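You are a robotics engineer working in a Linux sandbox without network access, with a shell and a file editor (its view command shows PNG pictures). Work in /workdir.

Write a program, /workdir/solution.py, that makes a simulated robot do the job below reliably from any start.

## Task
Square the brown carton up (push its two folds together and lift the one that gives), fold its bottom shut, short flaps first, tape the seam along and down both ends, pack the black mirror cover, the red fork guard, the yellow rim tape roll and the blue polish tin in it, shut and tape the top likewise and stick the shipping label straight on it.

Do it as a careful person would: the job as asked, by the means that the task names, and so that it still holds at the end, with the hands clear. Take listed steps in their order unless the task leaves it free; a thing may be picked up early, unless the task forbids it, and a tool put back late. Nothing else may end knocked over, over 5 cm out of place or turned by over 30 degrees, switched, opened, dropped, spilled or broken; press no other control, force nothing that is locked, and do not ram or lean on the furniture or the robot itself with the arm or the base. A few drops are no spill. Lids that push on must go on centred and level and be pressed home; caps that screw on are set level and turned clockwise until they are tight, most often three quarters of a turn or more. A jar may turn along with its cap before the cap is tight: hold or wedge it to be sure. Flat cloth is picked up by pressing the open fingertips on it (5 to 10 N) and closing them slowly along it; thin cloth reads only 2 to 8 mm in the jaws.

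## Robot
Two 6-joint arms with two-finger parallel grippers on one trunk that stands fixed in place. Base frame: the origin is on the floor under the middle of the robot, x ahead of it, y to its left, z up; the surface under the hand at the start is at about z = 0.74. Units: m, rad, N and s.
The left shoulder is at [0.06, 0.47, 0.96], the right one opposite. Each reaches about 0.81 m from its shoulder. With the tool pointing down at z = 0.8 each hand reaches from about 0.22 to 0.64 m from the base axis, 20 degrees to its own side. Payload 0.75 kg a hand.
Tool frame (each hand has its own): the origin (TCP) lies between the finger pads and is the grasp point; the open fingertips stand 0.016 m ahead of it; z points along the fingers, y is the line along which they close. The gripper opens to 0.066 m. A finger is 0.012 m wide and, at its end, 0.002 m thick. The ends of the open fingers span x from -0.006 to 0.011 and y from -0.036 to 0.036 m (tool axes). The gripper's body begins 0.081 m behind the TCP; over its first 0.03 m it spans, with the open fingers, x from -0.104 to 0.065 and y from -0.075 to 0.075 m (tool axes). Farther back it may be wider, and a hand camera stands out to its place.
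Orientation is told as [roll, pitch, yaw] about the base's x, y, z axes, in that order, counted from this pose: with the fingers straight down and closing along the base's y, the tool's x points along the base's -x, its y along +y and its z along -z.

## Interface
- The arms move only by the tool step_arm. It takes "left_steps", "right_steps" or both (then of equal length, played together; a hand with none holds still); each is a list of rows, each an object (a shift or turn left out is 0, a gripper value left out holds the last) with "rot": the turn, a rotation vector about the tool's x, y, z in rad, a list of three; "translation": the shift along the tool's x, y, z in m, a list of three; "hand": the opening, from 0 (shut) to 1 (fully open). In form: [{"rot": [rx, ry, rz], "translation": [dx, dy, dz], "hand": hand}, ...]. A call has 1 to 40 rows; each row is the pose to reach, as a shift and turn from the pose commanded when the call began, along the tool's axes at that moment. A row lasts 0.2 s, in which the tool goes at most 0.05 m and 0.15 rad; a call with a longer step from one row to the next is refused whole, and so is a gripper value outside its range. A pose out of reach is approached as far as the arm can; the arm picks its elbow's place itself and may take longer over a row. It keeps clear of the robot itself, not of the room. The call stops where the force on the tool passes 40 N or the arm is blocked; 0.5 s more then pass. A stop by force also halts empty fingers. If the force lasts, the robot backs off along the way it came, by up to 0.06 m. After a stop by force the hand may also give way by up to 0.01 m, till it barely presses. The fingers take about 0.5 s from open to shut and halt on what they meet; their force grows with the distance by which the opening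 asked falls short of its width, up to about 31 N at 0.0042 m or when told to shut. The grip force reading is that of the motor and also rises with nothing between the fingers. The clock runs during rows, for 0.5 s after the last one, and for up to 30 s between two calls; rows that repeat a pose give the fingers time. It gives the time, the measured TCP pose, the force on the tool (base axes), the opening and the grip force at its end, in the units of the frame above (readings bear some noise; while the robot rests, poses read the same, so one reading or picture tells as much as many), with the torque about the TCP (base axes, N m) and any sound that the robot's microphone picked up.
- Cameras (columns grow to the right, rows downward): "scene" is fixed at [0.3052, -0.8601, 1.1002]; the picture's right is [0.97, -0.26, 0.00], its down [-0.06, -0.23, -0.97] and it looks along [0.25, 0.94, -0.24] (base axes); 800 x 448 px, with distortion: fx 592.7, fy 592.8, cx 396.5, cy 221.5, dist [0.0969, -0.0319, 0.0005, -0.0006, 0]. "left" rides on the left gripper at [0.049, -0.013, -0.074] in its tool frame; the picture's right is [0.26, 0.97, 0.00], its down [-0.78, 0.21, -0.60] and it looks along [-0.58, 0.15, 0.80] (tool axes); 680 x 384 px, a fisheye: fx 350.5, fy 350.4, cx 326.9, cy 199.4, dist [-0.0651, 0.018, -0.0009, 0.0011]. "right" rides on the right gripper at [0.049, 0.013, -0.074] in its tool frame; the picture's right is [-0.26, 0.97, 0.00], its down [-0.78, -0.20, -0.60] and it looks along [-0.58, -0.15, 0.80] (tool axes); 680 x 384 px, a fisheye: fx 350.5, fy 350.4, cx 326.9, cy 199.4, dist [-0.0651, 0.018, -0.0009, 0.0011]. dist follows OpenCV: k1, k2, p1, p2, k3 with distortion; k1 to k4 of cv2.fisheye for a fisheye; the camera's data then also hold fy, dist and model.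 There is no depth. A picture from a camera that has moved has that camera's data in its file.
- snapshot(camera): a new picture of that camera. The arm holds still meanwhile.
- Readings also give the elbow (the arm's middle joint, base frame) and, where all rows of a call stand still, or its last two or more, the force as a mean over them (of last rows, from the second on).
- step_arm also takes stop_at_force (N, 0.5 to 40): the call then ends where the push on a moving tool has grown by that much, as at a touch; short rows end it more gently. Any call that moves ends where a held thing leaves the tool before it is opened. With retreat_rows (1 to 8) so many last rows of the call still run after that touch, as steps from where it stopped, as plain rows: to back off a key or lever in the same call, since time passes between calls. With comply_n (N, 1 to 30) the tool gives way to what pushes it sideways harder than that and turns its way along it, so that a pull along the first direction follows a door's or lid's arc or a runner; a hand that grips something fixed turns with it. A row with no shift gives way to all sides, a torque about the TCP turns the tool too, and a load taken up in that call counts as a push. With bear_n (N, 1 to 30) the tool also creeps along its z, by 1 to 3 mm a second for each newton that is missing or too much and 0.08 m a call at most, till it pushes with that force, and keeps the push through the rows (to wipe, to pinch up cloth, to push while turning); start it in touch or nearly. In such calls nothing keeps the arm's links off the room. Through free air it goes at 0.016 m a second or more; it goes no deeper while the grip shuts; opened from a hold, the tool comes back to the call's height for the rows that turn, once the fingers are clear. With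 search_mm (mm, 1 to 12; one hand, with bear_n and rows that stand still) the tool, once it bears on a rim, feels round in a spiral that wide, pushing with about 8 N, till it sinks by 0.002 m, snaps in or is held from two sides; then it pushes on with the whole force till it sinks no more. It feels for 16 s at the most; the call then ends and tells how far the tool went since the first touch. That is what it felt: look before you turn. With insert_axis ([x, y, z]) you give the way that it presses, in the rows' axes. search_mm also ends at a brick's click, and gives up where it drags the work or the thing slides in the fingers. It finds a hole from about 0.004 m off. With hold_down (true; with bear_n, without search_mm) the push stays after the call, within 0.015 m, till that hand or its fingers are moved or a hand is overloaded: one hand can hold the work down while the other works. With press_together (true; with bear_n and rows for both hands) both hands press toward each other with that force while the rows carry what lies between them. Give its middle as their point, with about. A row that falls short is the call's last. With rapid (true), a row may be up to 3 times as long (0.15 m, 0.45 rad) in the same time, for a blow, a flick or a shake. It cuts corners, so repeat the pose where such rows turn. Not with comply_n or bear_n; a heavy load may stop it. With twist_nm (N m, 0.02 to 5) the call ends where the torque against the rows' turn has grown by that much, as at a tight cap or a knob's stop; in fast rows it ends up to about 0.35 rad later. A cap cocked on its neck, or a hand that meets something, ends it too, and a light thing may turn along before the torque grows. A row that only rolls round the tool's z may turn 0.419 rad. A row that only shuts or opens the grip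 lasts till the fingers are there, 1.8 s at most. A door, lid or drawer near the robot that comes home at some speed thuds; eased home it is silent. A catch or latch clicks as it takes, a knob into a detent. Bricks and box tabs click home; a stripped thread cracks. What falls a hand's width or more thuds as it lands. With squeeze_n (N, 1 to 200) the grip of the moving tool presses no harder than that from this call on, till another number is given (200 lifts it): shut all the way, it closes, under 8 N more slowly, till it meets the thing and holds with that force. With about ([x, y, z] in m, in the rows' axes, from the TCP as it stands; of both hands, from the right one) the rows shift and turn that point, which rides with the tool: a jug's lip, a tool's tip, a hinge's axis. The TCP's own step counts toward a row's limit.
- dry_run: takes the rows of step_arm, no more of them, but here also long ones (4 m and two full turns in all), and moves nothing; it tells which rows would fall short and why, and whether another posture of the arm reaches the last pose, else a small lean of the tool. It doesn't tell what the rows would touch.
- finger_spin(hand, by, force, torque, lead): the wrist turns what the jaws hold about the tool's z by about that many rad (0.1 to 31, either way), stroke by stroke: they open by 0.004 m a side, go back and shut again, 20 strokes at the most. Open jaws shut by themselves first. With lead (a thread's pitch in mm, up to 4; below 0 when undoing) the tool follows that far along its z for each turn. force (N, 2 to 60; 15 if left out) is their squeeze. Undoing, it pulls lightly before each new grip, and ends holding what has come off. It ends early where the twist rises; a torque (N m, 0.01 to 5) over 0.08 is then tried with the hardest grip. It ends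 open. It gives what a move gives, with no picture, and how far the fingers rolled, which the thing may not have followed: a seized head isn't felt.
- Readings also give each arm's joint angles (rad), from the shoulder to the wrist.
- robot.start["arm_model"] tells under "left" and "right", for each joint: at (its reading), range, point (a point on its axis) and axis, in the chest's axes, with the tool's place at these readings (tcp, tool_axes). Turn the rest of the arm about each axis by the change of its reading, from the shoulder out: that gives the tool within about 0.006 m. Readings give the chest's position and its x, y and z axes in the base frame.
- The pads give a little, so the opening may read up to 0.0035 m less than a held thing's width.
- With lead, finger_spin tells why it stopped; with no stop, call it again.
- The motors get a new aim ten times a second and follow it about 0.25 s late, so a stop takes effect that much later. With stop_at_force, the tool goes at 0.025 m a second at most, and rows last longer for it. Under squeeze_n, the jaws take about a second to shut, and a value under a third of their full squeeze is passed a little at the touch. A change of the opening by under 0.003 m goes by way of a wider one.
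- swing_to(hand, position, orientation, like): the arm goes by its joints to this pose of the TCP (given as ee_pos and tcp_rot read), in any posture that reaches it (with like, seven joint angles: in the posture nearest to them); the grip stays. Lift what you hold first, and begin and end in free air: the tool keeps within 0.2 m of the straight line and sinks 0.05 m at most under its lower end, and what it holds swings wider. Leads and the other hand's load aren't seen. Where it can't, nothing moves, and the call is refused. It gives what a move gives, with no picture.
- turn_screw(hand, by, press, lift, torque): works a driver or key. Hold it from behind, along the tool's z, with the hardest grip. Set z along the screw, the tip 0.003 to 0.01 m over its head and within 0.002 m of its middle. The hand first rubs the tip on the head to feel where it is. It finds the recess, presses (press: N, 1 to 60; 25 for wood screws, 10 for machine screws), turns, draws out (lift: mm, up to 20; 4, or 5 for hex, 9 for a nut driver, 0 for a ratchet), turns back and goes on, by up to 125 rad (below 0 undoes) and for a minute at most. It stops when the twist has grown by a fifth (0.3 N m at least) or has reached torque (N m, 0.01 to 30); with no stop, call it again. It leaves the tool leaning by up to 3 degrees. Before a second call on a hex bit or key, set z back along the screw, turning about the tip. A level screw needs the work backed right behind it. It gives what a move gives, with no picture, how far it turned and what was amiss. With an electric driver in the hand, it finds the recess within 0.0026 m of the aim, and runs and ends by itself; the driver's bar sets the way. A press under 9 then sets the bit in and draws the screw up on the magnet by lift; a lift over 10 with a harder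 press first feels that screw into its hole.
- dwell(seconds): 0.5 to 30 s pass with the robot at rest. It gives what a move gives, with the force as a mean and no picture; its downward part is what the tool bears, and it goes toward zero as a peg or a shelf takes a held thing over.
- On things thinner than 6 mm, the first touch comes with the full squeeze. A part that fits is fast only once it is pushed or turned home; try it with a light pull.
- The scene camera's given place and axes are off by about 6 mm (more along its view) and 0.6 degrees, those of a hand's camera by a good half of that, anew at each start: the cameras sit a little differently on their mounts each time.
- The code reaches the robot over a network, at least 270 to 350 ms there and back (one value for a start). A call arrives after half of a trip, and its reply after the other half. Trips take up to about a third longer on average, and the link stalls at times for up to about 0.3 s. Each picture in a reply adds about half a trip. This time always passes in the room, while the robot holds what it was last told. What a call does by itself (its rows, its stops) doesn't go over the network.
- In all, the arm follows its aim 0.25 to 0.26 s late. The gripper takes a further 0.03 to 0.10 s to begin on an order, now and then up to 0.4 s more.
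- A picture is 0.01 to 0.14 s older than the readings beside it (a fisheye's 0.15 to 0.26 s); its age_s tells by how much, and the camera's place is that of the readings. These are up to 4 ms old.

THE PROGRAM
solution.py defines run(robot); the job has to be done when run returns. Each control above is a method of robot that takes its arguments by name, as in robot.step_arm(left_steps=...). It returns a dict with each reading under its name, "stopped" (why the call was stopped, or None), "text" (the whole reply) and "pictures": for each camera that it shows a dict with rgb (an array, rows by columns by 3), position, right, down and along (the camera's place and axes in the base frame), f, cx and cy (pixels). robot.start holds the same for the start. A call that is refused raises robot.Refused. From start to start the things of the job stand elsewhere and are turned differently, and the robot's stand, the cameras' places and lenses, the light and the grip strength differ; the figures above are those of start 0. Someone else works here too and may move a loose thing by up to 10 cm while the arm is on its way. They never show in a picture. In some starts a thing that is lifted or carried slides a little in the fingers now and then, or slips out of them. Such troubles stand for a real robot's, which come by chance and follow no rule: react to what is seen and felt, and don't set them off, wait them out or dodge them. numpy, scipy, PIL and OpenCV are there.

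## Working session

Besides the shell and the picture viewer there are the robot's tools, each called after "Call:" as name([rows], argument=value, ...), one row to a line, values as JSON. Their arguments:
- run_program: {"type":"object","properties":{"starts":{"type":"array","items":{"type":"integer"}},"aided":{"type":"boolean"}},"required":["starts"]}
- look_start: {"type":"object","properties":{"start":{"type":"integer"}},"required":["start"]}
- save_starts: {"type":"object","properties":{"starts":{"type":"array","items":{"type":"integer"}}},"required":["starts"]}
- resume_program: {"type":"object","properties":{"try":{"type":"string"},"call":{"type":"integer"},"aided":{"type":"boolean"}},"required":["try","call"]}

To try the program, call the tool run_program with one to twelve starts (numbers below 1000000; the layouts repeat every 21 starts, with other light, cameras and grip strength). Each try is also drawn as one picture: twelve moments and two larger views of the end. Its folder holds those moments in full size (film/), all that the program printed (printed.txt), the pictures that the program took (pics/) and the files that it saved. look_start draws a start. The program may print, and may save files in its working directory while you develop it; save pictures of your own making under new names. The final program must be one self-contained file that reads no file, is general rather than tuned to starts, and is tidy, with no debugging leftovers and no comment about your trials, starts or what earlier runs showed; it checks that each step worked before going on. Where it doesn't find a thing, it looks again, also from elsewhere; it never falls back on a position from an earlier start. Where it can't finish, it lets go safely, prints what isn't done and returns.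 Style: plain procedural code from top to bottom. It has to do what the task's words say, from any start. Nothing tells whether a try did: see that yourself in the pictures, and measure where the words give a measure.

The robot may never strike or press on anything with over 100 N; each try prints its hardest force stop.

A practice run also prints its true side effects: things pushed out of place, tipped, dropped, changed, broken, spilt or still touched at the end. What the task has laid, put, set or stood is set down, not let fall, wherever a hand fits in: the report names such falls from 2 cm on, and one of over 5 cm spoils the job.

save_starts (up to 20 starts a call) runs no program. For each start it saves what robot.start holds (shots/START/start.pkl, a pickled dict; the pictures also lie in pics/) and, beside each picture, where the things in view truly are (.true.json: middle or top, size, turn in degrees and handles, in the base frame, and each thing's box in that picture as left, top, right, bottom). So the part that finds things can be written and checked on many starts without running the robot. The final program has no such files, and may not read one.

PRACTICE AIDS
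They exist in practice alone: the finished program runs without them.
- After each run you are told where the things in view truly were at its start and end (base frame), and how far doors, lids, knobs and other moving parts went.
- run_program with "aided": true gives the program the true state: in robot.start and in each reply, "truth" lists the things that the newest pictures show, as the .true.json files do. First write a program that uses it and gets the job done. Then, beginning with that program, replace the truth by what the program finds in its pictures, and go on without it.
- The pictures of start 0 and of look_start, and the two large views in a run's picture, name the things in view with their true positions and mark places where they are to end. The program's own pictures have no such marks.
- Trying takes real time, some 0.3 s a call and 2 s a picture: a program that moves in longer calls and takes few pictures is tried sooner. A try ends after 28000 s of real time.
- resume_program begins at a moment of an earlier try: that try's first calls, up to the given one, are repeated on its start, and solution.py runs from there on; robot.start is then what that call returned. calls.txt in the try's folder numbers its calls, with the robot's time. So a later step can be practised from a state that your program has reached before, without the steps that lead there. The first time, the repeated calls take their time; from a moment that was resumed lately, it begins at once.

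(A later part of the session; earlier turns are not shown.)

```bash
cd /workdir; cat src/f_pack.py src/g_run.py
```

```text
# ---------------------------------------------------------------- packing

def clearance(pose, points):
    """How far the hand stays from some points."""
    local = (points - pose[0]) @ pose[1]
    return min(np.linalg.norm(np.maximum(np.maximum(low - local, local - high), 0), axis=1).min() for low, high in HAND_BLOCKS)


def plan_grasp(box, thing, offset, ways, placing):
    """The poses that take a thing off the table: the grasp, drawn back along the fingers, and high above."""
    solids = standing_shape(numbers(box), box.at[2])
    points = np.concatenate([np.linspace(a, b, 12) for solid in solids for a, b in combinations(solid, 2)])
    plans = []
    for lean, x in product((20, 30, 40), ways):
        grasp = vec(*(thing.at - offset * x)[:2], TABLE + 0.022), inward(x, 90 - lean)
        back = shifted(grasp, -0.08 * grasp[1][:, 2])
        poses = [grasp, back, (vec(*back[0][:2], 0.96), back[1])]
        clear = min(clearance(between(a, b, t), points) for a, b in zip(poses, poses[1:]) for t in (0, 0.3, 0.6))
        plans.append((min(clear, 0.02) * 5 + min(room("left", poses + placing)[0], 0.15) - 0.002 * lean + 0.001 * (x @ box.n), poses))
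    return max(plans, key=lambda plan: plan[0])[1]


def lies_inside(box, test):
    """Look whether a thing of this colour lies in the open carton."""
    view, = look_at(vec(*box.at[:2], UPRIGHT - 0.05), {"left": box.angle + 90}, 85, 0.34)
    return any(p.length > 0.035 and abs((p.at - box.at) @ box.d) < LONG and abs((p.at - box.at) @ box.n) < SHORT for p in patches(view, test, 0.77))


def pack_one(box, name, test, size, offset, along, roll, height):
    """Take one thing off the table and set it down in the carton, `along` from its middle toward the near end."""
    R = turn(box.n, roll) @ inward(box.n, 70)
    inside = vec(*box.at[:2], height) + along * box.d - 0.025 * box.n
    above = inside - 0.25 * along * box.d
    placing = [(vec(*above[:2], 0.96), R), (above + 0.01 * Z, R), (inside, R)]
    places = [(0.34, 0.34), (0.5, 0.44), (0.56, 0.25), (0.36, 0.52), (0.62, 0.08), (0.66, 0.42), (0.3, 0.2), (0.42, 0.22), (0.55, 0.56)]
    for _ in range(5):
        thing = seek("left", name, lambda view: spot(view, test, TABLE + size[2] / 2, *size[:2], on_table), places, 0.185 + 0.65 * size[0])
        ways = [thing.along, -thing.along] if offset else [level(a) for a in range(0, 360, 20)]
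        grasp, back, high = plan_grasp(box, thing, offset, ways, placing)
        travel("left", high, back, grasp, back, high, *placing)
        move("left", back, grip=1, rest=1)
        if not still_there(see("left"), thing):
            continue
        move("left", grasp, pace=0.01, rest=1)
        set_grip("left", 0, squeeze_n=15)
        if holds("left") and move("left", back, pace=0.015) and move("left", high, placing[0]) and holds("left"):
            move("left", *placing[1:], pace=0.015, rest=1)
            if holds("left") and where("left")[0][2] < UPRIGHT - 0.035:
                set_grip("left", min(1.0, (width("left") + 0.012) / OPENING), squeeze_n=200)
                move("left", shifted(placing[1], 0.01 * Z), placing[0], pace=0.02)
                return
        move("left", (vec(*aim("left")[0][:2], 0.96), aim("left")[1]), pace=0.02)
        if holds("left"):
            move("left", high, back, grasp, pace=0.02)
        set_grip("left", 1, squeeze_n=200)
        if lies_inside(box, test):
            return
    raise Trouble(f"the {name} could not be put in")


def pack(box):
    """Put the long things across the carton's ends, the roll between them and the tin on the roll."""
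    park("right")
    pack_one(box, "mirror cover", is_black, (0.102, 0.049, 0.03), 0.012, 0.042, 12, 0.779)
    pack_one(box, "fork guard", is_red, (0.13, 0.042, 0.025), 0.024, -0.06, -25, 0.778)
    pack_one(box, "rim tape roll", is_yellow, (0.056, 0.056, 0.02), 0.0, -0.01, 0, 0.776)
    pack_one(box, "polish tin", is_blue, (0.056, 0.056, 0.028), 0.0, -0.01, 0, 0.792)
    return refind(box)


# ---------------------------------------------------------------- the label

def tab_pose(point, along, slope):
    """The right fingertips at a point, pointing along the label and closing from above and below."""
    return placed(TIP, tool_axes(leaning(along, -Z, slope), np.cross(Z, along)), point)


def spot_label(view):
    return spot(view, is_white, 0.815, 0.114, 0.076)


def taking(label, twist):
    """The poses that take the label, the hand turned by `twist` from its length: above its end, before it, astride it, and up."""
    along = label.along * np.sign(label.along[0])
    stages = (-0.015, 0.053), (-0.015, 0.003), (0.012, 0.003), (0.012, 0.043), (0, 0.14), (-0.03, 0.24)
    return [tab_pose(label.at + (u - 0.057) * along + z * Z, turn(Z, twist) @ along, 40) for u, z in stages]


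def take_label():
    """Pinch the end of the label that stands out of its feeder and lift it off, with the wrist never quite straight."""
    for _ in range(3):
        label = seek("right", "label", spot_label, [(0.58, -0.22), (0.68, -0.24), (0.56, -0.34), (0.56, -0.1), (0.45, -0.25)], 0.26)
        ways = [taking(label, twist) for twist in (0, -4, 4, -8, 8, -12, 12)]
        above, *way = max(ways, key=lambda way: min(0.18, *[abs(q[4]) for q in joint_path("right", way, None)]))
        travel("right", shifted(above, 0.02 * Z), *way)
        move("right", above, grip=0.5, rest=1)
        if share_of(is_white, see("right"), label, 0.7) > 0.5 and move("right", *way[:2], pace=0.008, rest=1):
            set_grip("right", 0)
            move("right", *way[2:4], pace=0.008)
            move("right", way[4], pace=0.02)
            return
    raise Trouble("the label could not be taken")


def held_label(x, pose):
    """Corners of the label in the hand; x holds how far it stands out, its shift to the side, its turn and how it droops."""
    tip, side, along = pose[0] + pose[1] @ TIP, pose[1][:, 0], pose[1][:, 2]
    along, side = leaning(along, side, x[2]), leaning(side, -along, x[2])
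    down = np.cross(along, side) * np.sign(np.cross(along, side) @ -Z)
    start = tip + x[1] * side
    return np.array([start + x[0] * t * leaning(along, down, x[3] * t ** 0.5) + s * 0.038 * side for t in (0.15, 0.55, 1) for s in (1, -1)])


def sight_label(box, target):
    """The numbers of held_label as the left camera sees it about at `target`, or None."""
    for azimuth, elevation in ((130, 50), (100, 60), (150, 40)):
        views = look_at(target, {"left": box.angle + azimuth}, elevation, 0.24)
        for turned in (0, 15, -15):
            x = fit_shape(views, lambda x: [held_label(x, where("right"))], [0.107, 0, turned, 13], [0.015, 0.025, 12, 4], is_white)
            if x is not None:
                return x
    return None


def dab_pose(box, point, lift, push=0.0):
    """The left fingertips on the label, one beside the other along the seam."""
    return *placed(CAMERA_EDGE, inward(box.n, 65), point + lift * Z), -push * Z


def stick_label(box):
    """Lay the label along the right long flap, its far end first, and press it on all over."""
    middle, along = box.at - 0.036 * box.n + CARD / 2 * Z, -box.d
    hover = tab_pose(middle - 0.025 * along + 0.105 * Z, along, 32)
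    park("left")
    for _ in range(3):
        take_label()
        move("right", *joint_way("right", shifted(hover, 0.09 * Z)), hover, pace=0.02, rest=1)
        x = sight_label(box, middle + 0.02 * along + 0.06 * Z)
        if x is not None:
            break
        set_grip("right", 1)
    else:
        raise Trouble("the label does not stay in the fingers")

    def laying(height, back=0.0):
        reach = np.sqrt((x[0] - 0.001) ** 2 - min(height, 0.072) ** 2) + back
        point = middle + (0.057 - reach) * along - x[1] * np.cross(Z, along) + height * Z
        return placed(TIP, tab_pose(point, along, 32)[1] @ turn(Y, -x[2]), point)

    far = middle + 0.035 * along
    travel("left", dab_pose(box, far + 0.09 * box.n, 0.08), dab_pose(box, far, 0))
    move("right", *[laying(height) for height in (0.09, 0.075, 0.06, 0.045, 0.025, 0.012)], pace=0.008, rest=1)
    move("left", dab_pose(box, far, 0.03), grip=0)
    move("left", dab_pose(box, far, 0), dab_pose(box, far, 0, 5), pace=0.012, rest=1)
    set_grip("right", 0.15)
    move("right", laying(0.016, 0.015), laying(0.032, 0.035), pace=0.006)
    move("right", tab_pose(middle - 0.09 * along - 0.03 * box.n + 0.11 * Z, along, 55))
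    move("left", dab_pose(box, far, 0), dab_pose(box, far, 0.02), pace=0.012)
    move("left", dab_pose(box, far + 0.12 * box.n, 0.06))
    park("right")
    move("left", dab_pose(box, middle, 0.02), grip=0.4)
    spots = [middle + u * along + v * box.n for v in (0, -0.026, 0.026) for u in (0.029, 0, -0.029)]
    move("left", *[dab_pose(box, at, *stage) for at in spots for stage in ((0.015,), (0, 1), (0, 7), (0, 7), (0,), (0.015,))], pace=0.012)
    view, = look_at(middle, {"left": -70}, 70, 0.26)
    label = spot(view, is_white, middle[2], 0.114, 0.076)
    if not label or np.linalg.norm(label.at - middle) > 0.03 or abs(label.along @ box.n) > 0.1:
        raise Trouble("the label does not lie straight on the carton")


# ---------------------------------------------------------------- the job

def choose_places(place):
    """Where to open the carton, where to stand it up, and where to fold, tape and pack it, clear of the other things."""
    free = free_table(place)
    with_hands = np.array([vec(x, y, 0) for x, y in ((0.179, 0.125), (0.2, 0), (0.179, -0.125), (-0.179, -0.125), (-0.22, -0.04), (-0.22, 0.07), (-0.179, 0.125))])
    bent = np.array([a * LONG * X + b * SHORT * level(130) for a, b in ((1, 1), (1, -1), (-1, -1), (-1, 1))]) @ turn(Z, -slant(130)).T
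    square = np.array([vec(a * LONG, b * SHORT, 0) for a, b in ((1, 1), (1, -1), (-1, -1), (-1, 1))])
    flat = roomiest(free, list(product((0.37, 0.355, 0.34, 0.385, 0.4), (0.04, 0.02, 0, 0.06, 0.08), (90, 82, 98))), with_hands, 0.02)
    stand = roomiest(free, list(product((0.36, 0.35, 0.37), (0.02, 0, -0.02, 0.04, 0.06), (90, 80, 100))), bent, 0.025)
    site = roomiest(free, list(product((0.362, 0.355, 0.37), (-0.02, -0.03, -0.01, 0), (158, 155))), square, 0.05)
    return np.array(flat), np.array(stand), np.array(site)


def let_go():
    """Lay the gun down if it is still held, and take the hands clear."""
    if state.gun_out and holds("right") and width("right") < 0.03:
        return_gun()
    for hand in SIDE:
        set_grip(hand, 1, squeeze_n=200)
    for hand in sorted(SIDE, key=lambda hand: -where(hand)[0][2]):
        try:
            park(hand)
        except Trouble as trouble:
            print(f"A hand is not parked: {trouble}.")


def run(robot):
    begin(robot)
    state.gun_home, state.gun_out = None, False
    left_to_do = ["squaring up", "folding the bottom", "taping the bottom", "packing", "folding the top", "taping the top", "labelling"]
    try:
        place = calibrate()
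        flat, stand, site = choose_places(place)
        box = square_up(place, flat, stand)
        left_to_do.pop(0)
        box = fold_flaps(splay(turn_to(box, site), site), site)
        left_to_do.pop(0)
        box = tape_seam(box)
        left_to_do.pop(0)
        box = pack(splay(turn_to(turn_over(box, site), site), site))
        left_to_do.pop(0)
        box = fold_flaps(box, site)
        left_to_do.pop(0)
        box = tape_seam(box)
        left_to_do.pop(0)
        stick_label(box)
    except (Trouble, robot.Refused) as trouble:
        print(f"Stopped: {trouble}. Not done: {', '.join(left_to_do)}.")
    let_go()
```

```bash
cd /workdir; cat src/e_tape.py
```

```text
# ---------------------------------------------------------------- taping

def gun_grasp(gun, slope, lift=0.0, load=0.0, along=-0.036):
    """The right hand on the handle of the gun as it lies on the table, but turned by gun.twist."""
    point = gun.at + turn(Z, gun.angle) @ vec(along + min(0, gun.twist) / 2000, GUN_HANDLE[1], lift - 0.006)
    return point, turn(Z, gun.angle + gun.twist) @ inward(-X, slope) @ ROLLED, load * Z


def twisted(gun, *stages):
    """The gun with the least twist that keeps the wrist off its ends through these stages of gun_grasp."""
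    options = [SimpleNamespace(**{**vars(gun), "twist": twist}) for twist in (0, -4, -8, -12, 4, 8, 12)]
    return max(options, key=lambda option: min(0.035, *map(joint_room, joint_path("right", [gun_grasp(option, *stage) for stage in stages], None))))


def unwinding(pose):
    """Poses that roll the right hand from `pose` to the side where it tapes, the way round that its last joint allows."""
    q = inverse("right", pose[:2])
    return [(*forward("right", np.r_[q[:5], angle]), pose[2]) for angle in np.linspace(q[5], -2.4, 2 + int(abs(q[5] + 2.4)))]


def gun_frame(box, along, height, lean, side=0.0, cant=0.0):
    """The gun's roller and axes over the seam: so far from the far end and above the flaps, its handle leaning ahead."""
    nose = -leaning(Z, box.d, lean)
    roller = box.at + (along - LONG - CARD) * box.d + (height + CARD / 2) * Z + side * box.n
    return roller, np.column_stack([nose, np.cross(-box.n, nose), -box.n]) @ turn(Y, cant)


def gun_pose(held, frame, push=0 * Z):
    """The hand's pose that puts the gun into a frame with its roller pushing; `held` is the hand's pose in the gun's frame."""
    roller, axes = frame
    tcp, weight = roller + axes @ (held[0] - GUN_ROLLER), GUN_WEIGHT * Z
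    return tcp, axes @ held[1], np.r_[push + weight, np.cross(roller - tcp, push) + np.cross(axes @ (0.03 * X - held[0]), weight)]


def settled_grip():
    """The hand's pose in the gun's frame, once the gun has swung in the fingers till its handle rests on the hand."""
    return vec(-0.0515, -0.0175, -0.0205), inward(-X, 42.5) @ ROLLED


def tip_over(gun):
    """Lay a gun that stands on its roll onto its plate, by a push high on the hub's side."""
    hub_side = level(gun.angle + 90)
    above, beside, over = (placed(TIP, tool_axes(-Z, hub_side), vec(*gun.at[:2], TABLE + z) + v * hub_side) for v, z in ((0.05, 0.16), (0.05, 0.08), (-0.04, 0.085)))
    travel("right", above, beside, over)
    set_grip("right", 0)
    move("right", beside, over, pace=0.008, rest=2)


def take_gun(box):
    """Find the gun and lift it. Where it lies is its home, unless this hand has lost it there."""
    for _ in range(7):
        gun = seek("right", "tape gun", spot_gun, [(0.38, -0.27), (0.3, -0.36), (0.48, -0.36), (0.3, -0.14), (0.5, -0.14), (0.38, 0.1)], 0.33)
        if not gun.handle:
            tip_over(gun)
            continue
        if not state.gun_out and not (state.gun_home and np.linalg.norm(gun.at - state.gun_home.at) < 0.03):
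            state.gun_home = gun
        near = np.clip(0.37 - gun.at[0], 0, 0.04)       # by the robot's stand it is taken upright and drawn out first
        grasp, out = (80 + 200 * near, 0), near - 0.036
        gun = twisted(gun, (80, 0.09), grasp, (80, 0.2, 0, out))
        raising = unwinding(gun_grasp(gun, 80, 0.2, GUN_WEIGHT, out))
        later = [gun_pose(settled_grip(), gun_frame(box, *stage)) for stage in ((-0.04, 0.09, 0, -0.08), (0, -0.05, 0), (0.24, -0.01, 58))]
        travel("right", gun_grasp(gun, 80, 0.09), gun_grasp(gun, *grasp), *raising, *later)
        move("right", gun_grasp(gun, 80, 0.07), grip=1, rest=1)
        if not still_there(see("right"), gun.handle):
            continue
        move("right", gun_grasp(gun, *grasp), pace=0.012)
        state.gun_out = True
        set_grip("right", 0, squeeze_n=12)
        lifting = [gun_grasp(gun, *stage, out) for stage in ((grasp[0], 0.004, 0), (80, 0.04, 2), (80, 0.15, GUN_WEIGHT))]
        if holds("right") and move("right", *lifting, pace=0.012, rest=2):
            set_grip("right", 0, squeeze_n=200)
            if holds("right") and move("right", *raising):
                return
        if holds("right"):
            return_gun()
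        set_grip("right", 1, squeeze_n=200)
    raise Trouble("the tape gun could not be picked up")


def return_gun():
    """Lay the gun down at its home."""
    gun = twisted(state.gun_home, (70, 0.22), (70, 0.11), (72, 0))
    went = move("right", *unwinding(gun_grasp(gun, 70, 0.22, GUN_WEIGHT, -0.04))[::-1], gun_grasp(gun, 70, 0.11, GUN_WEIGHT, -0.04))
    if holds("right"):
        set_grip("right", 0, squeeze_n=14)
        move("right", gun_grasp(gun, 72, 0.04, 2, -0.04), gun_grasp(gun, 72, 0, 0, -0.04), pace=0.01, rest=1)
    state.gun_out = not went
    set_grip("right", 1, squeeze_n=200)
    back = shifted(aim("right"), -0.06 * aim("right")[1][:, 2])
    move("right", back, gun_grasp(gun, 72, 0.17, 0, -0.04))


def sight_gun(held):
    """The hand's pose in the gun's frame as the left camera sees it, or None; it should be about `held`."""
    tcp, R = where("right")

    def moved(x):
        axes = R @ held[1].T
        return tcp + axes @ (GUN_ROLLER - held[0] + vec(x[0], 0, x[1])), axes @ turn(Y, x[2])

    def shape(x):
        roller, axes = moved(x)
        roll, nose = drum(GUN_ROLL, 0.053, 0.024), drum(GUN_ROLLER, 0.0125, 0.024)
        return [roller + (solid - GUN_ROLLER) @ axes.T for solid in (roll, np.vstack([nose, drum(GUN_ROLL - 0.04 * Y, 0.012, 0.024)]))]

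    view = see("left")
    for shift in (0, 0.025, -0.025):
        x = fit_shape([view], shape, [0, shift, np.degrees(-shift / 0.19)], [0.04, 0.05, 12], is_tape)
        if x is not None:
            roller, axes = moved(x)
            return GUN_ROLLER + axes.T @ (tcp - roller), axes.T @ R
    return None


def straddle_pose(box, lift, push=0.0, along=0.06, yaw=0.0):
    """The open left hand on both long flaps, astride the seam near the near end."""
    return *placed(CAMERA_EDGE, inward(level(box.angle + yaw), 50), box.at + along * box.d + (lift + CARD / 2) * Z), -push * Z


def steady_pose(box, lift, push=0.0, side=0.055):
    """The open left hand on the left flap, clear of the gun's way."""
    return *placed(CAMERA_EDGE, inward(box.n, 35), box.at + side * box.n + (lift + CARD / 2) * Z), -push * Z


def lay_tape(box):
    """Roll one strip up the far end, along the seam and down the near end, and cut it, while the left hand holds the carton."""
    def roll(*stages, pace=0.01):
        poses = [gun_pose(held, gun_frame(box, *stage), push) for push, *stage in stages]
        return move("right", *poses, pace=pace, rest=2) and holds("right")

    held, free, d, end = settled_grip(), 0 * Z, box.d, 2 * (LONG + CARD)
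    travel("left", straddle_pose(box, 0.11), straddle_pose(box, 0), steady_pose(box, 0))
    move("left", straddle_pose(box, 0.06), grip=1)
    move("left", straddle_pose(box, 0, 3), straddle_pose(box, 0, 16), pace=0.012)
    over = (-0.035, 0.035, 6)
    laid = roll((free, -0.04, 0.09, 0, -0.08), (free, *over), pace=0.03)
    for _ in range(2):
        seen = laid and sight_gun(held)
        held, laid = seen or held, bool(seen)
        laid = laid and roll((free, *over))
    laid = (laid and roll((free, -0.03, -0.046, 0), pace=0.02)
            and roll((5 * d, 0.005, -0.042, 0), (5 * d, 0.005, 0, 2), (free, 0.008, 0.004, 4), (free, 0.008, 0.022, 6), (free, 0.018, 0.02, 6))
            and roll((d - 5 * Z, 0.02, 0.013, 6), (-5 * Z, 0.08, 0.013, 8)))
    move("left", straddle_pose(box, 0), straddle_pose(box, 0.03, 0, 0.08), pace=0.01)
    if laid:
        move("left", shifted(straddle_pose(box, 0.04, 0, 0.06, -45), 0.09 * box.n), steady_pose(box, 0.03, 0, 0.07))
        move("left", steady_pose(box, 0), steady_pose(box, 0, 18), pace=0.012)
        laid = (roll((-5 * Z, 0.15, 0.013, 40), (-5 * Z, end - 0.03, 0.013, 58, 0.003), (-5 * Z, end - 0.003, 0.013, 58, 0.003))
                and roll((-Z, end + 0.028, 0.014, 58, 0.005), (free, end + 0.028, -0.008, 58, 0.007, CANT))
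                and roll((-4.5 * d, end + 0.008, -0.008, 58, 0.007, CANT), (-4.5 * d, end + 0.008, -0.041, 58, 0.005, CANT))
                and roll((-4.5 * d, end + 0.008, -0.041, 36, 0.005, CANT))
                and roll((free, end + 0.035, -0.041, 36, 0.005, CANT), (free, end + 0.035, 0.05, 36)))
        move("left", steady_pose(box, 0), steady_pose(box, 0.1, 0, 0.12))
    if not laid:
        move("right", (*shifted(aim("right"), 0.09 * Z), GUN_WEIGHT * Z * holds("right")), pace=0.015)
    move("right", (*shifted(aim("right"), -0.2 * box.n + 0.04 * Z), GUN_WEIGHT * Z * holds("right")))


def shows_tape(view, middles, across):
    """Whether a strip through these points is more orange than the card beside it, nearly all the way."""
    pixels = np.array([project(view, middles + v * across) for v in (-0.05, -0.012, -0.006, 0.006, 0.012, 0.05)])
    tone = sample(view.tone, pixels, -9.0)
    orange = np.where(tone[..., 2] > HIDDEN, tone[..., 0] - tone[..., 1], np.inf)
    strip, card = np.median(orange[1:-1], 0), np.minimum(orange[0], orange[-1])
    seen = np.isfinite(strip + card)
    return seen.mean() > 0.5 and (strip > card + 0.15)[seen].mean() > 0.85


def is_taped(box):
    """Look whether tape runs along the seam and down both ends."""
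    if box.flaps[2:].min() < 70:
        return False
    for hand, s, azimuth in (("left", 1, -65), ("right", -1, 135)):
        end = box.at + s * box.d * (LONG + CARD)
        view, = look_at(end - s * 0.02 * box.d, {hand: azimuth}, 52, 0.24)
        if not (shows_tape(view, np.linspace(end - 0.008 * Z, end - 0.03 * Z, 12), box.n)
                and shows_tape(view, np.linspace(end - s * 0.008 * box.d, box.at, 30) + CARD / 2 * Z, box.n)):
            return False
    return True


def tape_seam(box):
    """Tape the folded flaps shut and put the gun back."""
    for _ in range(4):
        take_gun(box)
        lay_tape(box)
        if holds("right"):
            return_gun()
        box = refind(box, [90, 90, 80, 80])
        if is_taped(box):
            break
    else:
        raise Trouble("the tape does not lie along the seam and down both ends")
    if state.gun_out:
        take_gun(box)
        return_gun()
    return box
```

```bash
cd /workdir; cat src/b_vision.py
```

```text
# ---------------------------------------------------------------- cameras

def nominal_mount(hand):
    s = SIDE[hand]
    along = unit(vec(-0.577, 0.153 * s, 0.802))
    right = unit(np.cross(np.cross(along, vec(0.256 * s, 0.9666, 0)), along))
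    return vec(0.0487, -0.0128 * s, -0.0738), np.column_stack([right, np.cross(along, right), along])


def mount(hand, error):
    p, R = nominal_mount(hand)
    return p + error[:3], from_rotvec(error[3:]) @ R


def camera_pose(view, offset, mount_error):
    p, R = forward(view.hand, view.joints + offset)
    at, axes = mount(view.hand, mount_error)
    return p + R @ at, R @ axes


def look(hand):
    """A picture from a hand's camera, with its true pose and its colours relative to the table's green."""
    picture = state.robot.snapshot(camera=hand)["pictures"][hand]
    at, axes = nominal_mount(hand)
    R = Rotation.from_matrix(np.column_stack([picture["right"], picture["down"], picture["along"]])).as_matrix() @ axes.T
    view = SimpleNamespace(hand=hand, lens=picture, joints=inverse(hand, (picture["position"] - R @ at, R), read_joints(hand)))
    view.pose = camera_pose(view, state.arm[hand].offset, state.arm[hand].mount)
    view.rgb = cv2.GaussianBlur(picture["rgb"].astype(np.float32), (0, 0), 0.8)
    logs = np.log(cv2.GaussianBlur(view.rgb, (0, 0), 0.9) + 4)
    tone = np.dstack([logs[..., 0] - logs[..., 1], logs[..., 2] - logs[..., 1], logs[..., 1]])
    if hand not in state.white:
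        green = (tone[..., 0] < -0.1) & (tone[..., 1] < -0.04) & (view.rgb[..., 1] > 45)
        state.white[hand] = np.median(tone[green], axis=0)
    view.tone = tone - state.white[hand].astype(np.float32)
    return view


def hide_fingers(view, opening):
    """Blank out the hand's own fingers, the robot's stand and the dark corners of the picture."""
    at, axes = mount(view.hand, state.arm[view.hand].mount)
    hidden = np.ones(view.tone.shape[:2], np.uint8)
    cv2.circle(hidden, (round(view.lens["cx"]), round(view.lens["cy"])), 350, 0, -1)
    if view.pose[0][2] > STAND_TOP + 0.03:
        rows, columns = np.mgrid[2:hidden.shape[0]:4, 2:hidden.shape[1]:4]
        stand = on_level(view, np.c_[columns.ravel(), rows.ravel()], STAND_TOP)[:, 0] < STAND_FRONT
        hidden |= np.kron(stand.reshape(rows.shape), np.ones((4, 4), np.uint8))
    for s in (1, -1):
        for t in np.arange(0, 0.07, 0.005):
            corners = [vec(x, s * (opening / 2 + y), 0.016 - k) for k in (t, t + 0.005)
                       for x in (-0.001 - 0.354 * k, 0.0094 + 0.158 * k) for y in (0, 0.002 + 0.554 * k)]
            cv2.fillConvexPoly(hidden, cv2.convexHull(project(view, np.array(corners), (at, axes)).astype(np.int32)), 1)
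    view.tone[cv2.dilate(hidden, np.ones((9, 9))) > 0] = -9
    return view


def is_table(tone):
    return (np.hypot(tone[..., 0], tone[..., 1]) < 0.13) & (tone[..., 2] > -1.0)


def is_card(tone):
    return (tone[..., 0] > 0.37) & (tone[..., 0] < 0.66) & (tone[..., 1] < -0.05) & (tone[..., 1] > -0.4)


def is_carton(tone):
    """Card or tape."""
    return (tone[..., 0] > 0.37) & (tone[..., 0] < 1.0) & (tone[..., 1] < -0.03) & (tone[..., 1] > -1.2)


def project(view, points, pose=None):
    p, R = pose or view.pose
    c, k = view.lens, view.lens["dist"]
    Q = (np.atleast_2d(points) - p) @ R
    r = np.hypot(Q[:, 0], Q[:, 1]) + 1e-12
    t = np.arctan2(r, Q[:, 2])
    t2 = np.minimum(t * t, 2.5)
    s = t * (1 + t2 * (k[0] + t2 * (k[1] + t2 * (k[2] + t2 * k[3])))) / r
    return np.column_stack([Q[:, 0] * s * c["f"] + c["cx"], Q[:, 1] * s * c["fy"] + c["cy"]])


def rays(view, pixels):
    c, k = view.lens, view.lens["dist"]
    pixels = np.atleast_2d(pixels)
    x, y = (pixels[:, 0] - c["cx"]) / c["f"], (pixels[:, 1] - c["cy"]) / c["fy"]
    t = d = np.hypot(x, y) + 1e-12
    for _ in range(10):
        t = d / (1 + t ** 2 * (k[0] + t ** 2 * (k[1] + t ** 2 * (k[2] + t ** 2 * k[3]))))
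    return np.column_stack([x / d * np.sin(t), y / d * np.sin(t), np.cos(t)]) @ view.pose[1].T


def on_level(view, pixels, z):
    d = rays(view, pixels)
    return view.pose[0] + d * ((z - view.pose[0][2]) / np.minimum(d[:, 2], -1e-3))[:, None]


def sample(image, pixels, outside=0.0):
    """Picture values at an array of pixels (rows by columns by 2)."""
    pixels = pixels.astype(np.float32)
    return cv2.remap(image, pixels[..., 0], pixels[..., 1], cv2.INTER_LINEAR, borderValue=(outside,) * 3)


def dotted(lines, spacing=0.006):
    """Points along lines (from, to, outward) with each point's direction and outward side."""
    parts = []
    for a, b, out in lines:
        n = max(3, int(np.linalg.norm(b - a) / spacing))
        parts.append((np.linspace(a, b, n), np.tile(unit(b - a), (n, 1)), np.tile(out, (n, 1))))
    return [np.concatenate(column) for column in zip(*parts)]


def find_edges(view, dots, reach, strength, pose=None):
    """Seek the edge across each dot, up to `reach` pixels away. Gives its pixel, its normal and whether it was found.

    strength(rgb, tone) scores each place of the profiles, which run outward in half pixels."""
    points, along, out = dots
    middle = project(view, points, pose)
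    normal = (project(view, points + along * 1e-4, pose) - middle)[:, ::-1] * vec(1, -1)
    normal /= np.linalg.norm(normal, axis=1, keepdims=True) + 1e-12
    normal *= np.where(((project(view, points + out * 1e-4, pose) - middle) * normal).sum(1) < 0, -1, 1)[:, None]
    steps = np.arange(-reach - 8, reach + 8.1, 0.5)
    pixels = middle[:, None] + normal[:, None] * steps[None, :, None]
    score = strength(sample(view.rgb, pixels), sample(view.tone, pixels, -9.0))
    k, best = np.arange(len(points)), score[:, 16:-16].argmax(1) + 16
    a, b, c = score[k, best - 1], score[k, best], score[k, best + 1]
    fine = np.where((a > 0) & (c > 0), np.clip((a - c) / np.minimum(2 * (a - 2 * b + c), -1e-6), -1, 1), 0)
    return middle + normal * (steps[best] + 0.5 * fine)[:, None], normal, b > 1


def misfit(view, points, edges, pose=None):
    pixels, normal, found = edges
    return ((project(view, points, pose) - pixels) * normal).sum(1) * found


def ahead(profiles, pixels):
    """The profiles' values so many pixels farther out."""
    return np.roll(profiles, -int(2 * pixels), axis=1)


def fall(profiles):
    return ahead(profiles, -1) - ahead(profiles, 1)


def card_on_table(rgb, tone):
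    card, table = is_card(tone), is_table(tone)
    return fall(rgb[..., 0]) / 10 * (ahead(card, -3) & ahead(card, -5) & (ahead(table, 3) | ahead(table, 6)))


def finger_edge(rgb, tone):
    light = rgb.max(2)
    return -fall(light) / 8 * (ahead(tone[..., 2], -3) < -0.55)


# ---------------------------------------------------------------- calibration

def finger_dots():
    """Outline of the open fingertips, in the tool frame."""
    lines = []
    for s in (1, -1):
        back, a, b, pad = (vec(x, y * s, z) for x, y, z in ((0.014, 0.0487, -0.012), (0.0094, 0.0331, 0.016),
                                                          (-0.001, 0.033, 0.016), (-0.0116, 0.0359, -0.014)))
        lines += [(0.8 * a + 0.2 * b, 0.2 * a + 0.8 * b, vec(0, -s, 1)), (0.9 * b + 0.1 * pad, pad, vec(-1, -s, 0)),
                  (0.9 * a + 0.1 * back, back, vec(1, 0, 0.5))]
    return dotted(lines, 0.0015)


def flat_dots(place):
    """Outline of the flat carton's upper face; place is (x, y, heading from its right fold to its left)."""
    lines = [(vec(-0.1795, -0.045, 0.0128), vec(-0.1795, 0.045, 0.0128), -X)]
    for s in (1, -1):
        lines += [(vec(0.173, 0.123 * s, 0.0075), vec(0.037, 0.123 * s, 0.012), Y * s),
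                  (vec(0.023, 0.1266 * s, 0.0128), vec(-0.17, 0.1266 * s, 0.0128), Y * s),
                  (vec(0.1785, 0.055 * s, 0.0072), vec(0.1785, 0.118 * s, 0.0072), X),
                  (vec(-0.1756, 0.058 * s, 0.0128), vec(-0.1756, 0.12 * s, 0.0128), -X)]
    points, along, out = (a @ spin_z(np.radians(place[2])).T for a in dotted(lines))
    return points + vec(place[0], place[1], TABLE), along, out


def survey(views, test, z):
    """Maps of the table at height z, in which `test` holds and in which bare table shows in some view. Rows go along x."""
    grid = np.dstack([*np.meshgrid(MAP_X, MAP_Y, indexing="ij"), np.full((len(MAP_X), len(MAP_Y)), z)])
    tones = np.array([sample(view.tone, project(view, grid.reshape(-1, 3)).reshape(*grid.shape[:2], 2), -9.0) for view in views])
    return test(tones).any(0), is_table(tones).any(0)


def rough_place(views, z, half, angles):
    """Where an oblong of card with these half sides lies at height z, to a centimetre or two, or None."""
    card, table = survey(views, is_carton, z)
    votes = np.where(table, -1, card).astype(np.float32)
    dx, dy = np.meshgrid(*[np.arange(-56, 57) * CELL] * 2, indexing="ij")
    best = (0.3, None)
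    for angle in angles:
        a, b = level(angle)[:2]
        beyond = np.maximum(np.abs(dx * a + dy * b) - half[0], np.abs(dy * a - dx * b) - half[1])
        kernel = (beyond < 0) - 0.7 * ((beyond > 0) & (beyond < 0.03))
        score = cv2.filter2D(votes, -1, (kernel / (beyond < 0).sum()).astype(np.float32), borderType=cv2.BORDER_CONSTANT)
        i, j = np.unravel_index(score.argmax(), score.shape)
        if score[i, j] > best[0]:
            best = (score[i, j], vec(MAP_X[i], MAP_Y[j], angle))
    return best[1]


def facing(hand, R, target, distance):
    """The tool pose with axes R whose camera looks at `target`, drawn toward the shoulder till it is in reach."""
    at, axes = nominal_mount(hand)
    pose = placed(at + axes[:, 2] * distance, R, target)
    home = vec(0.33, 0.33 * SIDE[hand], 1.0)
    for t in np.linspace(0, 1, 21):
        trial = pose[0] + (home - pose[0]) * t, R
        if joint_room(inverse(hand, trial)) > 0.1:
            break
    return trial


def mount_shift(views):
    """How the camera sits on its hand, from the fingertips' outline in the mean of the pictures."""
    mean = SimpleNamespace(lens=views[0].lens, rgb=np.mean([v.rgb for v in views], 0), tone=np.mean([v.tone for v in views], 0))
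    dots, error = finger_dots(), np.zeros(6)
    for reach in (25, 14, 6, 3):
        edges = find_edges(mean, dots, reach, finger_edge, mount(views[0].hand, error))
        error = least_squares(lambda e: np.r_[misfit(mean, dots[0], edges, mount(views[0].hand, e)), e[:3] / 0.002, e[3:] / 0.003],
                              error, loss="soft_l1").x
    return error, lambda e: misfit(mean, dots[0], edges, mount(views[0].hand, e))


def fit_arms(views, place):
    """Learn joint offsets and camera mounts from pictures of the flat carton. Gives its place, or None where a picture does not fit."""
    fingers = {hand: mount_shift([v for v in views if v.hand == hand]) for hand in SIDE}
    part = {"left": slice(3, 15), "right": slice(15, 27)}
    spread = np.r_[np.radians([0.6, 0.6, 0.6, 2.5, 1.5, 3.0]), [0.004] * 3, [0.006] * 3]
    x = np.r_[place, np.zeros(6), fingers["left"][0], np.zeros(6), fingers["right"][0]]

    def pose(view, x):
        return camera_pose(view, x[part[view.hand]][:6], x[part[view.hand]][6:])

    def errors(x):
        points = flat_dots(x[:3])[0]
        return np.concatenate([misfit(v, points, e, pose(v, x)) * 0.5 for v, e in zip(views, edges)]
                              + [np.r_[fingers[hand][1](x[part[hand]][6:]), x[part[hand]] / spread] for hand in SIDE])

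    for reach in (45, 25, 12, 5, 3):
        dots = flat_dots(x[:3])
        edges = [find_edges(v, dots, reach, card_on_table, pose(v, x)) for v in views]
        x = least_squares(errors, x, loss="soft_l1", f_scale=max(1.0, reach / 10), max_nfev=8,
                          x_scale=np.r_[0.01, 0.01, 1, spread, spread]).x
    dots = flat_dots(x[:3])
    for view in views:
        found = find_edges(view, dots, 20, card_on_table, pose(view, x))
        if (np.abs(misfit(view, dots[0], found, pose(view, x)))[found[2]] < 2.5).sum() < 0.6 * max(found[2].sum(), 20):
            return None
    for hand, arm in state.arm.items():
        arm.target = arm.target + x[part[hand]][:6] - arm.offset
        arm.offset, arm.mount = x[part[hand]][:6], x[part[hand]][6:]
    return x[:3]


def overview():
    """Pictures of the whole table from above."""
    views = []
    for y, yaw in ((0.36, 0), (0.2, -35)):
        go({hand: [(vec(0.38, y * s, 1.06), turn(Z, yaw * s) @ turn(Y, 25) @ DOWN)] for hand, s in SIDE.items()}, rest=1)
        views += [look(hand) for hand in SIDE]
    return views


def calibrate():
    """Learn the arms' true joint angles and camera mounts from the flat carton, and keep the pictures. Gives the carton's place."""
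    for hand in SIDE:
        swing(hand, (vec(0.33, 0.36 * SIDE[hand], 1.06), DOWN))
    for _ in range(3):
        wide = overview()
        place = rough_place(wide, TABLE + 0.01, (0.179, 0.125), range(30, 151, 3))
        if place is None:
            continue
        views = []
        for hand, s in SIDE.items():
            move("right" if hand == "left" else "left", (vec(0.3, -0.42 * s, 1.04), DOWN))
            for lean, pitch, roll in ((55, 0, -20), (50, -15, -90), (20, 15, -80), (5, 20, 0), (30, 0, 50), (60, 10, 60)):
                R = turn(X, -lean * s) @ turn(Y, pitch) @ DOWN @ turn(Z, roll * s)
                pose = facing(hand, R, vec(place[0], place[1], TABLE), 0.33)
                move(hand, (np.maximum(pose[0], vec(0.24, -1, 0.89)), R), rest=1)
                views.append(look(hand))
        move("right", (vec(0.3, -0.42, 1.04), DOWN))
        place = fit_arms(views, place)
        if place is not None:
            for view in wide + views:
                view.pose = camera_pose(view, state.arm[view.hand].offset, state.arm[view.hand].mount)
            state.views = [hide_fingers(view, OPENING) for view in wide + views]
            return place
    raise Trouble("the flat carton was not found")
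```

```bash
cd /workdir; cat src/c_find.py
```

```text
# ---------------------------------------------------------------- shapes in pictures

def block(middle, a, b, c):
    """Corners of a block with the half edges a, b and c."""
    return middle + np.array(list(product((1, -1), repeat=3))) @ np.array([a, b, c])


def drum(middle, radius, half):
    """Points on the rims of a cylinder that stands along z."""
    return middle + np.array([radius * level(a) + s * half * Z for a in range(0, 360, 20) for s in (1, -1)])


def outline(view, solids):
    """Dots on the outline of some convex solids, as (weights of their corners, direction, outward side)."""
    corners = np.concatenate(solids)
    seen = (corners - view.pose[0]) @ view.pose[1]
    flat = (seen[:, :2] / np.maximum(seen[:, 2:], 0.02)).astype(np.float32)
    ends = np.cumsum([len(solid) for solid in solids])
    hulls = [end - len(solid) + cv2.convexHull(flat[end - len(solid):end], returnPoints=False).ravel() for solid, end in zip(solids, ends)]
    dots, pick = [], np.eye(len(corners))
    for hull in hulls:
        for i, j in zip(hull, np.roll(hull, -1)):
            length, out = np.linalg.norm(corners[j] - corners[i]), unit((flat[j] - flat[i])[::-1] * vec(1, -1))
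            for t in np.linspace(0, 1, 2 * round(length / 0.005) + 1)[1::2]:
                weights = (1 - t) * pick[i] + t * pick[j]
                spot = weights @ seen
                beside = tuple(spot[:2] / max(spot[2], 0.02) + 0.008 * out)
                if all(cv2.pointPolygonTest(flat[other], beside, False) < 0 for other in hulls):
                    dots.append((weights, (corners[j] - corners[i]) / length, view.pose[1][:, :2] @ out))
    return [np.array(column) for column in zip(*dots)]


def rim_of(test):
    """An edge strength for find_edges: the step in colour where `test` ceases to hold."""
    def strength(rgb, tone):
        inside, outside = test(tone), ~test(tone) & (tone[..., 2] > HIDDEN)
        step = ahead(rgb, -4) - ahead(rgb, 4)
        slope = (fall(rgb) * step).sum(2) / (np.linalg.norm(step, axis=2) + 1)
        return slope / 6 * (ahead(inside, -3) & ahead(inside, -5) & ahead(outside, 3) & ahead(outside, 5))
    return strength


def agreement(views, solids, test):
    """The share of the solids' outline along which the pictures show the right colour inside and another outside."""
    good = bad = dots = 0
    for view in views:
        weights, _, out = outline(view, solids)
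        points = weights @ np.concatenate(solids)
        middle = project(view, points)
        step = project(view, points + out * 1e-4) - middle
        step *= 4 / np.linalg.norm(step, axis=1, keepdims=True)
        inside, outside = sample(view.tone, np.array([middle - step, middle + step]), -9.0)
        good += (test(inside) & ~test(outside) & (outside[:, 2] > HIDDEN)).sum()
        over_table = on_level(view, middle + step, TABLE)[:, 0] > NEAR_EDGE      # the floor may have the colour of card
        bad += (test(outside) & over_table | ~test(inside) & (inside[:, 2] > -0.7)).sum()
        dots += len(points)
    return good / max(good + bad, 0.3 * dots)


def softened(errors):
    """Errors whose squares grow only in proportion when they are large."""
    return errors / (1 + errors ** 2) ** 0.25


def fit_shape(views, shape, start, spread, test):
    """The numbers x, near `start`, for which the solids shape(x) match the pictures, or None."""
    def errors(x):
        corners = np.concatenate(shape(x))
        return np.concatenate([misfit(v, dots[0] @ corners, e) for v, dots, e in zip(views, outlines, edges)])

    x, spread = np.array(start, float), np.array(spread, float)
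    for reach in (36, 20, 10, 5, 3):
        outlines = [outline(v, shape(x)) for v in views]
        edges = [find_edges(v, (dots[0] @ np.concatenate(shape(x)), *dots[1:]), reach, rim_of(test)) for v, dots in zip(views, outlines)]
        x = least_squares(lambda x: np.r_[softened(errors(x) / 2), 3 * (x - start) / spread], x, x_scale=spread, max_nfev=8).x
    return x if agreement(views, shape(x), test) > 0.68 else None


def patches(view, test, z):
    """Each patch of a colour that shows whole, laid on the level z: its middle, the way it is longest, its length and its width."""
    mask = cv2.morphologyEx(test(view.tone).astype(np.uint8), cv2.MORPH_OPEN, np.ones((3, 3)))
    mask = cv2.morphologyEx(mask, cv2.MORPH_CLOSE, np.ones((5, 5)))
    unseen = cv2.dilate((view.tone[..., 2] <= HIDDEN).astype(np.uint8), np.ones((5, 5)), borderValue=1)
    found = []
    for contour in cv2.findContours(mask, cv2.RETR_EXTERNAL, cv2.CHAIN_APPROX_NONE)[0]:
        pixels = contour[:, 0]
        if len(pixels) > 40 and unseen[pixels[:, 1], pixels[:, 0]].mean() < 0.06:
            points = on_level(view, pixels, z)
            (x, y), sides, angle = cv2.minAreaRect(points[:, :2].astype(np.float32))
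            found.append(SimpleNamespace(at=vec(x, y, z), along=level(angle + 90 * (sides[1] > sides[0])), length=max(sides), width=min(sides),
                                         points=points))
    return [patch for patch in found if 0.18 < patch.at[0] < 0.85 and abs(patch.at[1]) < 0.68]


def share_of(test, view, patch, scale):
    """The share of a patch's outline, scaled about its middle, where the picture shows a colour; not a number where little of it is in view."""
    tone = sample(view.tone, project(view, patch.at + scale * (patch.points - patch.at))[None], -9.0)[0]
    seen = tone[:, 2] > HIDDEN
    return test(tone[seen]).mean() if seen.sum() > 10 else np.nan


# ---------------------------------------------------------------- the carton

def standing_shape(x, rim):
    """Solids of the standing carton; x holds its place, heading and skew, then the near, far, left and right flaps' angles."""
    at, d, n = vec(x[0], x[1], rim), level(x[2]), level(x[2] - 90 + x[3])
    down = Z * (TABLE - rim) / 2
    solids = [np.vstack([block(at + down, d * LONG, n * (SHORT + CARD), down), block(at + down, d * (LONG + CARD), n * SHORT, down)])]
    for angle, out, hinge, side in zip(x[4:], (d, -d, n, -n), (LONG, LONG, SHORT, SHORT), (n * 0.0715, n * 0.0715, d * 0.102, d * 0.102)):
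        up = leaning(Z, -out, angle)
        middle = at + out * (hinge + CARD / 2) + up * FLAP / 2 - Z * CARD * (hinge == LONG)
        solids.append(block(middle, up * FLAP / 2, side, leaning(out, Z, angle) * CARD / 2))
    return solids


def lying_shape(x):
    """The carton lying on a long wall; x holds the place that it had when flat and how far its walls are raised."""
    u = level(x[2])
    left, rise = vec(x[0], x[1], TABLE) + 0.179 * u, 0.148 * leaning(-u, Z, x[3])
    edge = np.array([left, left - 0.21 * u, left - 0.21 * u + rise, left + rise])
    edge = np.vstack([edge, edge + 0.007 * Z])
    return [np.vstack([edge + s * 0.125 * np.cross(u, Z) for s in (1, -1)])]


def carton_at(x, y, angle, rim, flaps, skew=0.0):
    """The standing carton: the middle of its rim, the ways to its near end and to its left side, and its flaps' angles."""
    top = rim + FLAP * np.cos(np.radians(min(np.abs(flaps).min(), 90)))
    return SimpleNamespace(at=vec(x, y, rim), d=level(angle), n=level(angle - 90), angle=angle, skew=skew, flaps=np.array(flaps, float), top=top)


def numbers(box):
    return np.r_[box.at[:2], box.angle, box.skew, box.flaps]


def fit_standing(views, box):
    """The carton as the pictures show it, near where `box` says, or None."""
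    spread = np.r_[0.06, 0.06, 25, 15, np.where(np.abs(box.flaps) < 5, 2, 15)]
    x = fit_shape(views, lambda x: standing_shape(x, box.at[2]), numbers(box), spread, is_carton)
    return None if x is None else carton_at(*x[:3], box.at[2], x[4:], x[3])


def see(hand):
    return hide_fingers(look(hand), width(hand))


def sight(hand, target, azimuth, elevation, distance):
    """A pose within reach from which the hand's camera looks at `target`, as nearly as may be in the given way."""
    at, axes = nominal_mount(hand)
    home = heading(target - vec(0.06, 0.47 * SIDE[hand], 0))
    poses = []
    for drawn, lowered, roll in product((0, 0.5, 1), (0, 12, 24), (0, 30, -30, 60, -60, 90, -90, 130, -130, 180)):
        ahead_of = level(azimuth + drawn * wrap(home - azimuth))
        along = leaning(ahead_of, -Z, elevation - lowered)
        R = turn(along, roll) @ tool_axes(along, -ahead_of) @ tool_axes(axes[:, 2], X).T
        pose = placed(at, R, target - distance * along)
        poses.append((min(room(hand, [pose])[0] - 0.12, 5 * headroom(pose) - 0.05), pose))
        if poses[-1][0] > 0:
            break
    return max(poses, key=lambda scored: scored[0])[1]


def look_at(target, azimuths, elevation, distance):
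    """Pictures of a place, one from each hand named in `azimuths`, with the fingers open."""
    for hand, azimuth in azimuths.items():
        travel(hand, sight(hand, target, azimuth, elevation, distance))
    go({hand: [aim(hand)] for hand in azimuths}, dict.fromkeys(azimuths, 1), rest=2)
    return [see(hand) for hand in azimuths]


def find_standing(box):
    """Look at the standing carton, which should be about as `box` says, though its flaps may not. Gives it as it is, or None."""
    state.box, at = box, box.at
    others = [[short, short, left, right] for short in (88, 40) for left, right in ((45, 45), (0, 0), (-35, -35), (45, -10), (-10, 45))]
    for attempt, (azimuth, distance) in enumerate(((65, 0.38), (40, 0.42), (90, 0.42))):
        views = look_at(vec(*at[:2], box.at[2] - 0.02), {"left": -azimuth, "right": azimuth}, 48, distance)
        found = fit_standing(views, box)
        if not found:
            rough = rough_place(views, TABLE + 0.05, (LONG + 0.01, SHORT + 0.01), box.angle + np.arange(-60, 61, 4))
            at = at if rough is None else rough
            found = rough is not None and fit_standing(views, carton_at(*rough, box.at[2], box.flaps, box.skew))
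        if not found and attempt and box.flaps.any():
            guesses = [carton_at(*box.at[:2], box.angle, box.at[2], flaps, box.skew) for flaps in others]
            guesses.sort(key=lambda guess: -agreement(views, standing_shape(numbers(guess), box.at[2]), is_carton))
            found = next(filter(None, (fit_standing(views, guess) for guess in guesses[:3])), None)
        if found:
            state.box = found
            return found
    return None


def refind(box, flaps=None):
    found = find_standing(box if flaps is None else carton_at(*box.at[:2], box.angle, box.at[2], flaps))
    if not found:
        raise Trouble("the carton does not stand as it should")
    return found


def fit_lying(views, place):
    return fit_shape(views, lying_shape, place, [0.06, 0.06, 25, 12], is_carton)


def find_lying(place):
    """Look for the carton lying on a long wall, about at `place`. Gives its place and how far its walls are raised, or None."""
    at = place
    for azimuth in (65, 30, 90):
        views = look_at(vec(*at[:2], TABLE), {"left": -azimuth, "right": azimuth}, 52, 0.42)
        for raised in (2, 25, 55, 90):
            half = LONG + SHORT * level(raised)[0]
            rough = rough_place(views, TABLE + 0.005 + SHORT * level(raised)[1], (half, 0.125), range(30, 151, 3))
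            if rough is not None:
                at = rough
                found = fit_lying(views, np.r_[rough[:2] + (half - 0.179) * level(rough[2])[:2], rough[2], raised])
                if found is not None:
                    return np.r_[found[:3], found[3] if found[3] > 6 else 2]
    return None


def free_table(place):
    """A map of how far each spot of the table is from the nearest thing, the flat carton at `place` apart."""
    dx, dy = np.meshgrid(MAP_X - place[0], MAP_Y - place[1], indexing="ij")
    a, b = level(place[2])[:2]
    under = (np.abs(dx * a + dy * b) < 0.195) & (np.abs(dy * a - dx * b) < 0.14)
    free = cv2.morphologyEx((survey(state.views, is_carton, TABLE)[1] | under).astype(np.uint8), cv2.MORPH_CLOSE, np.ones((3, 3)))
    return CELL * (cv2.distanceTransform(free, cv2.DIST_L2, 5) - cv2.distanceTransform(1 - free, cv2.DIST_L2, 5))


def roomiest(free, places, corners, enough):
    """Of some places (x, y, heading), best first, the one that leaves an outline the most room, up to `enough`."""
    edge = np.concatenate([np.linspace(a, b, 16) for a, b in zip(corners, np.roll(corners, 1, axis=0))])

    def score(place):
        x, y = (edge @ turn(Z, place[2]).T)[:, :2].T + np.array(place)[:2, None]
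        spare = free[np.searchsorted(MAP_X, x - CELL / 2), np.searchsorted(MAP_Y, y - CELL / 2)].min()
        return min(spare, enough) - 0.2 * np.linalg.norm(np.subtract(place, places[0]) * vec(1, 1, 0.002))
    return max(places, key=score)


# ---------------------------------------------------------------- the other things

def is_black(tone):
    tint = np.hypot(tone[..., 0] - 0.28, tone[..., 1] - 0.15)
    return (tone[..., 2] < np.where(tint < 0.19, -0.4, -1.15)) & (tint < 0.5) & (tone[..., 2] > HIDDEN)


def is_red(tone):
    return (tone[..., 0] > 1.1) & (tone[..., 1] > -0.1)


def is_reddish(tone):
    """Red, though it may glare."""
    return (tone[..., 0] > 0.5) & (tone[..., 1] > 0.02)


def is_yellow(tone):
    return (tone[..., 0] > 0.25) & (tone[..., 0] < 0.6) & (tone[..., 1] < -0.55) & (tone[..., 2] > HIDDEN)


def is_blue(tone):
    return (tone[..., 0] < 0.1) & (tone[..., 1] > 0.55)


def is_white(tone):
    return (np.hypot(tone[..., 0] - 0.25, tone[..., 1] - 0.14) < 0.15) & (tone[..., 2] > 0.05)


def is_tape(tone):
    return (tone[..., 0] > 0.52) & (tone[..., 0] < 1.1) & (tone[..., 1] < -0.28)


def spot(view, test, z, length, breadth, allowed=lambda view, patch: patch.at[1] > -0.48):
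    """The patch of this colour that has about this length and breadth, or None."""
    fitting = [p for p in patches(view, test, z) if -0.015 < p.length - length < 0.025 and -0.018 < p.width - breadth < 0.03 and allowed(view, p)]
    return min(fitting, key=lambda p: abs(p.length - length) + abs(p.width - breadth), default=None)


def on_table(view, patch):
    """Whether a patch has bare table round it, on the left arm's side."""
    return patch.at[1] > -0.12 and share_of(is_table, view, patch, 1.5) > 0.45


def spot_gun(view):
    """The tape gun lying on its side, by the red hub of its roll and its red handle, or else standing, or None."""
    hub = spot(view, is_red, 0.794, 0.066, 0.066)
    handles = [p for p in patches(view, is_reddish, 0.769) if 0.11 < p.length < 0.16 and p.width < 0.05]
    for handle in handles if hub else ():
        angle = heading(hub.at - handle.at) - heading(GUN_ROLL - GUN_HANDLE)
        if abs(np.linalg.norm((hub.at - handle.at)[:2]) - np.linalg.norm(GUN_ROLL - GUN_HANDLE)) < 0.012 and abs(wrap(heading(handle.along) - angle, 180)) < 10:
            return SimpleNamespace(at=vec(*hub.at[:2], 0.769) - turn(Z, angle) @ GUN_ROLL, angle=angle, handle=handle)
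    return spot_standing_gun(view)


def spot_standing_gun(view):
    """The roll of a gun that has fallen and stands on it, by the tape from there to its nose and the red handle behind, or None."""
    def tape_with_glare(tone):
        return cv2.morphologyEx(is_tape(tone).astype(np.uint8), cv2.MORPH_CLOSE, np.ones((31, 31)))

    for tape, s in product(patches(view, tape_with_glare, 0.825), (1, -1)):
        nose = s * tape.along
        behind = SimpleNamespace(at=tape.at - (tape.length / 2 + 0.03) * nose, points=tape.points - (tape.length / 2 + 0.03) * nose)
        if 0.12 < tape.length < 0.22 and 0.035 < tape.width < 0.075 and share_of(is_reddish, view, behind, 0.15) > 0.5:
            return SimpleNamespace(at=tape.at - (tape.length / 2 - 0.05) * nose, angle=heading(nose), handle=None)
    return None


def seek(hand, what, spotter, places, distance):
    """Find a thing and measure it from close above: first where it was last seen, then from above each of some places."""
    def from_above(target, far, elevation=80):
        state.views += look_at(target, {hand: heading(target - vec(0.06, 0.47 * SIDE[hand], 0))}, elevation, far)
        return spotter(state.views[-1])

    for place in [None] + places:
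        known = from_above(vec(*place, TABLE), 0.38) if place else next(filter(None, map(spotter, state.views[::-1])), None)
        far = distance
        for elevation in (80, 80, 68, 88) if known else ():
            thing = from_above(known.at, far, elevation)
            if thing and np.linalg.norm((thing.at - known.at)[:2]) < 0.03:
                return thing
            known, far = (thing, distance) if thing else (known, min(far + 0.07, 0.42))
    raise Trouble(f"the {what} was not found")


def still_there(view, patch):
    """Whether no bare table shows where a patch was."""
    return share_of(lambda tone: is_table(tone) & (tone[..., 2] > -0.65), view, patch, 0.7) < 0.12
```

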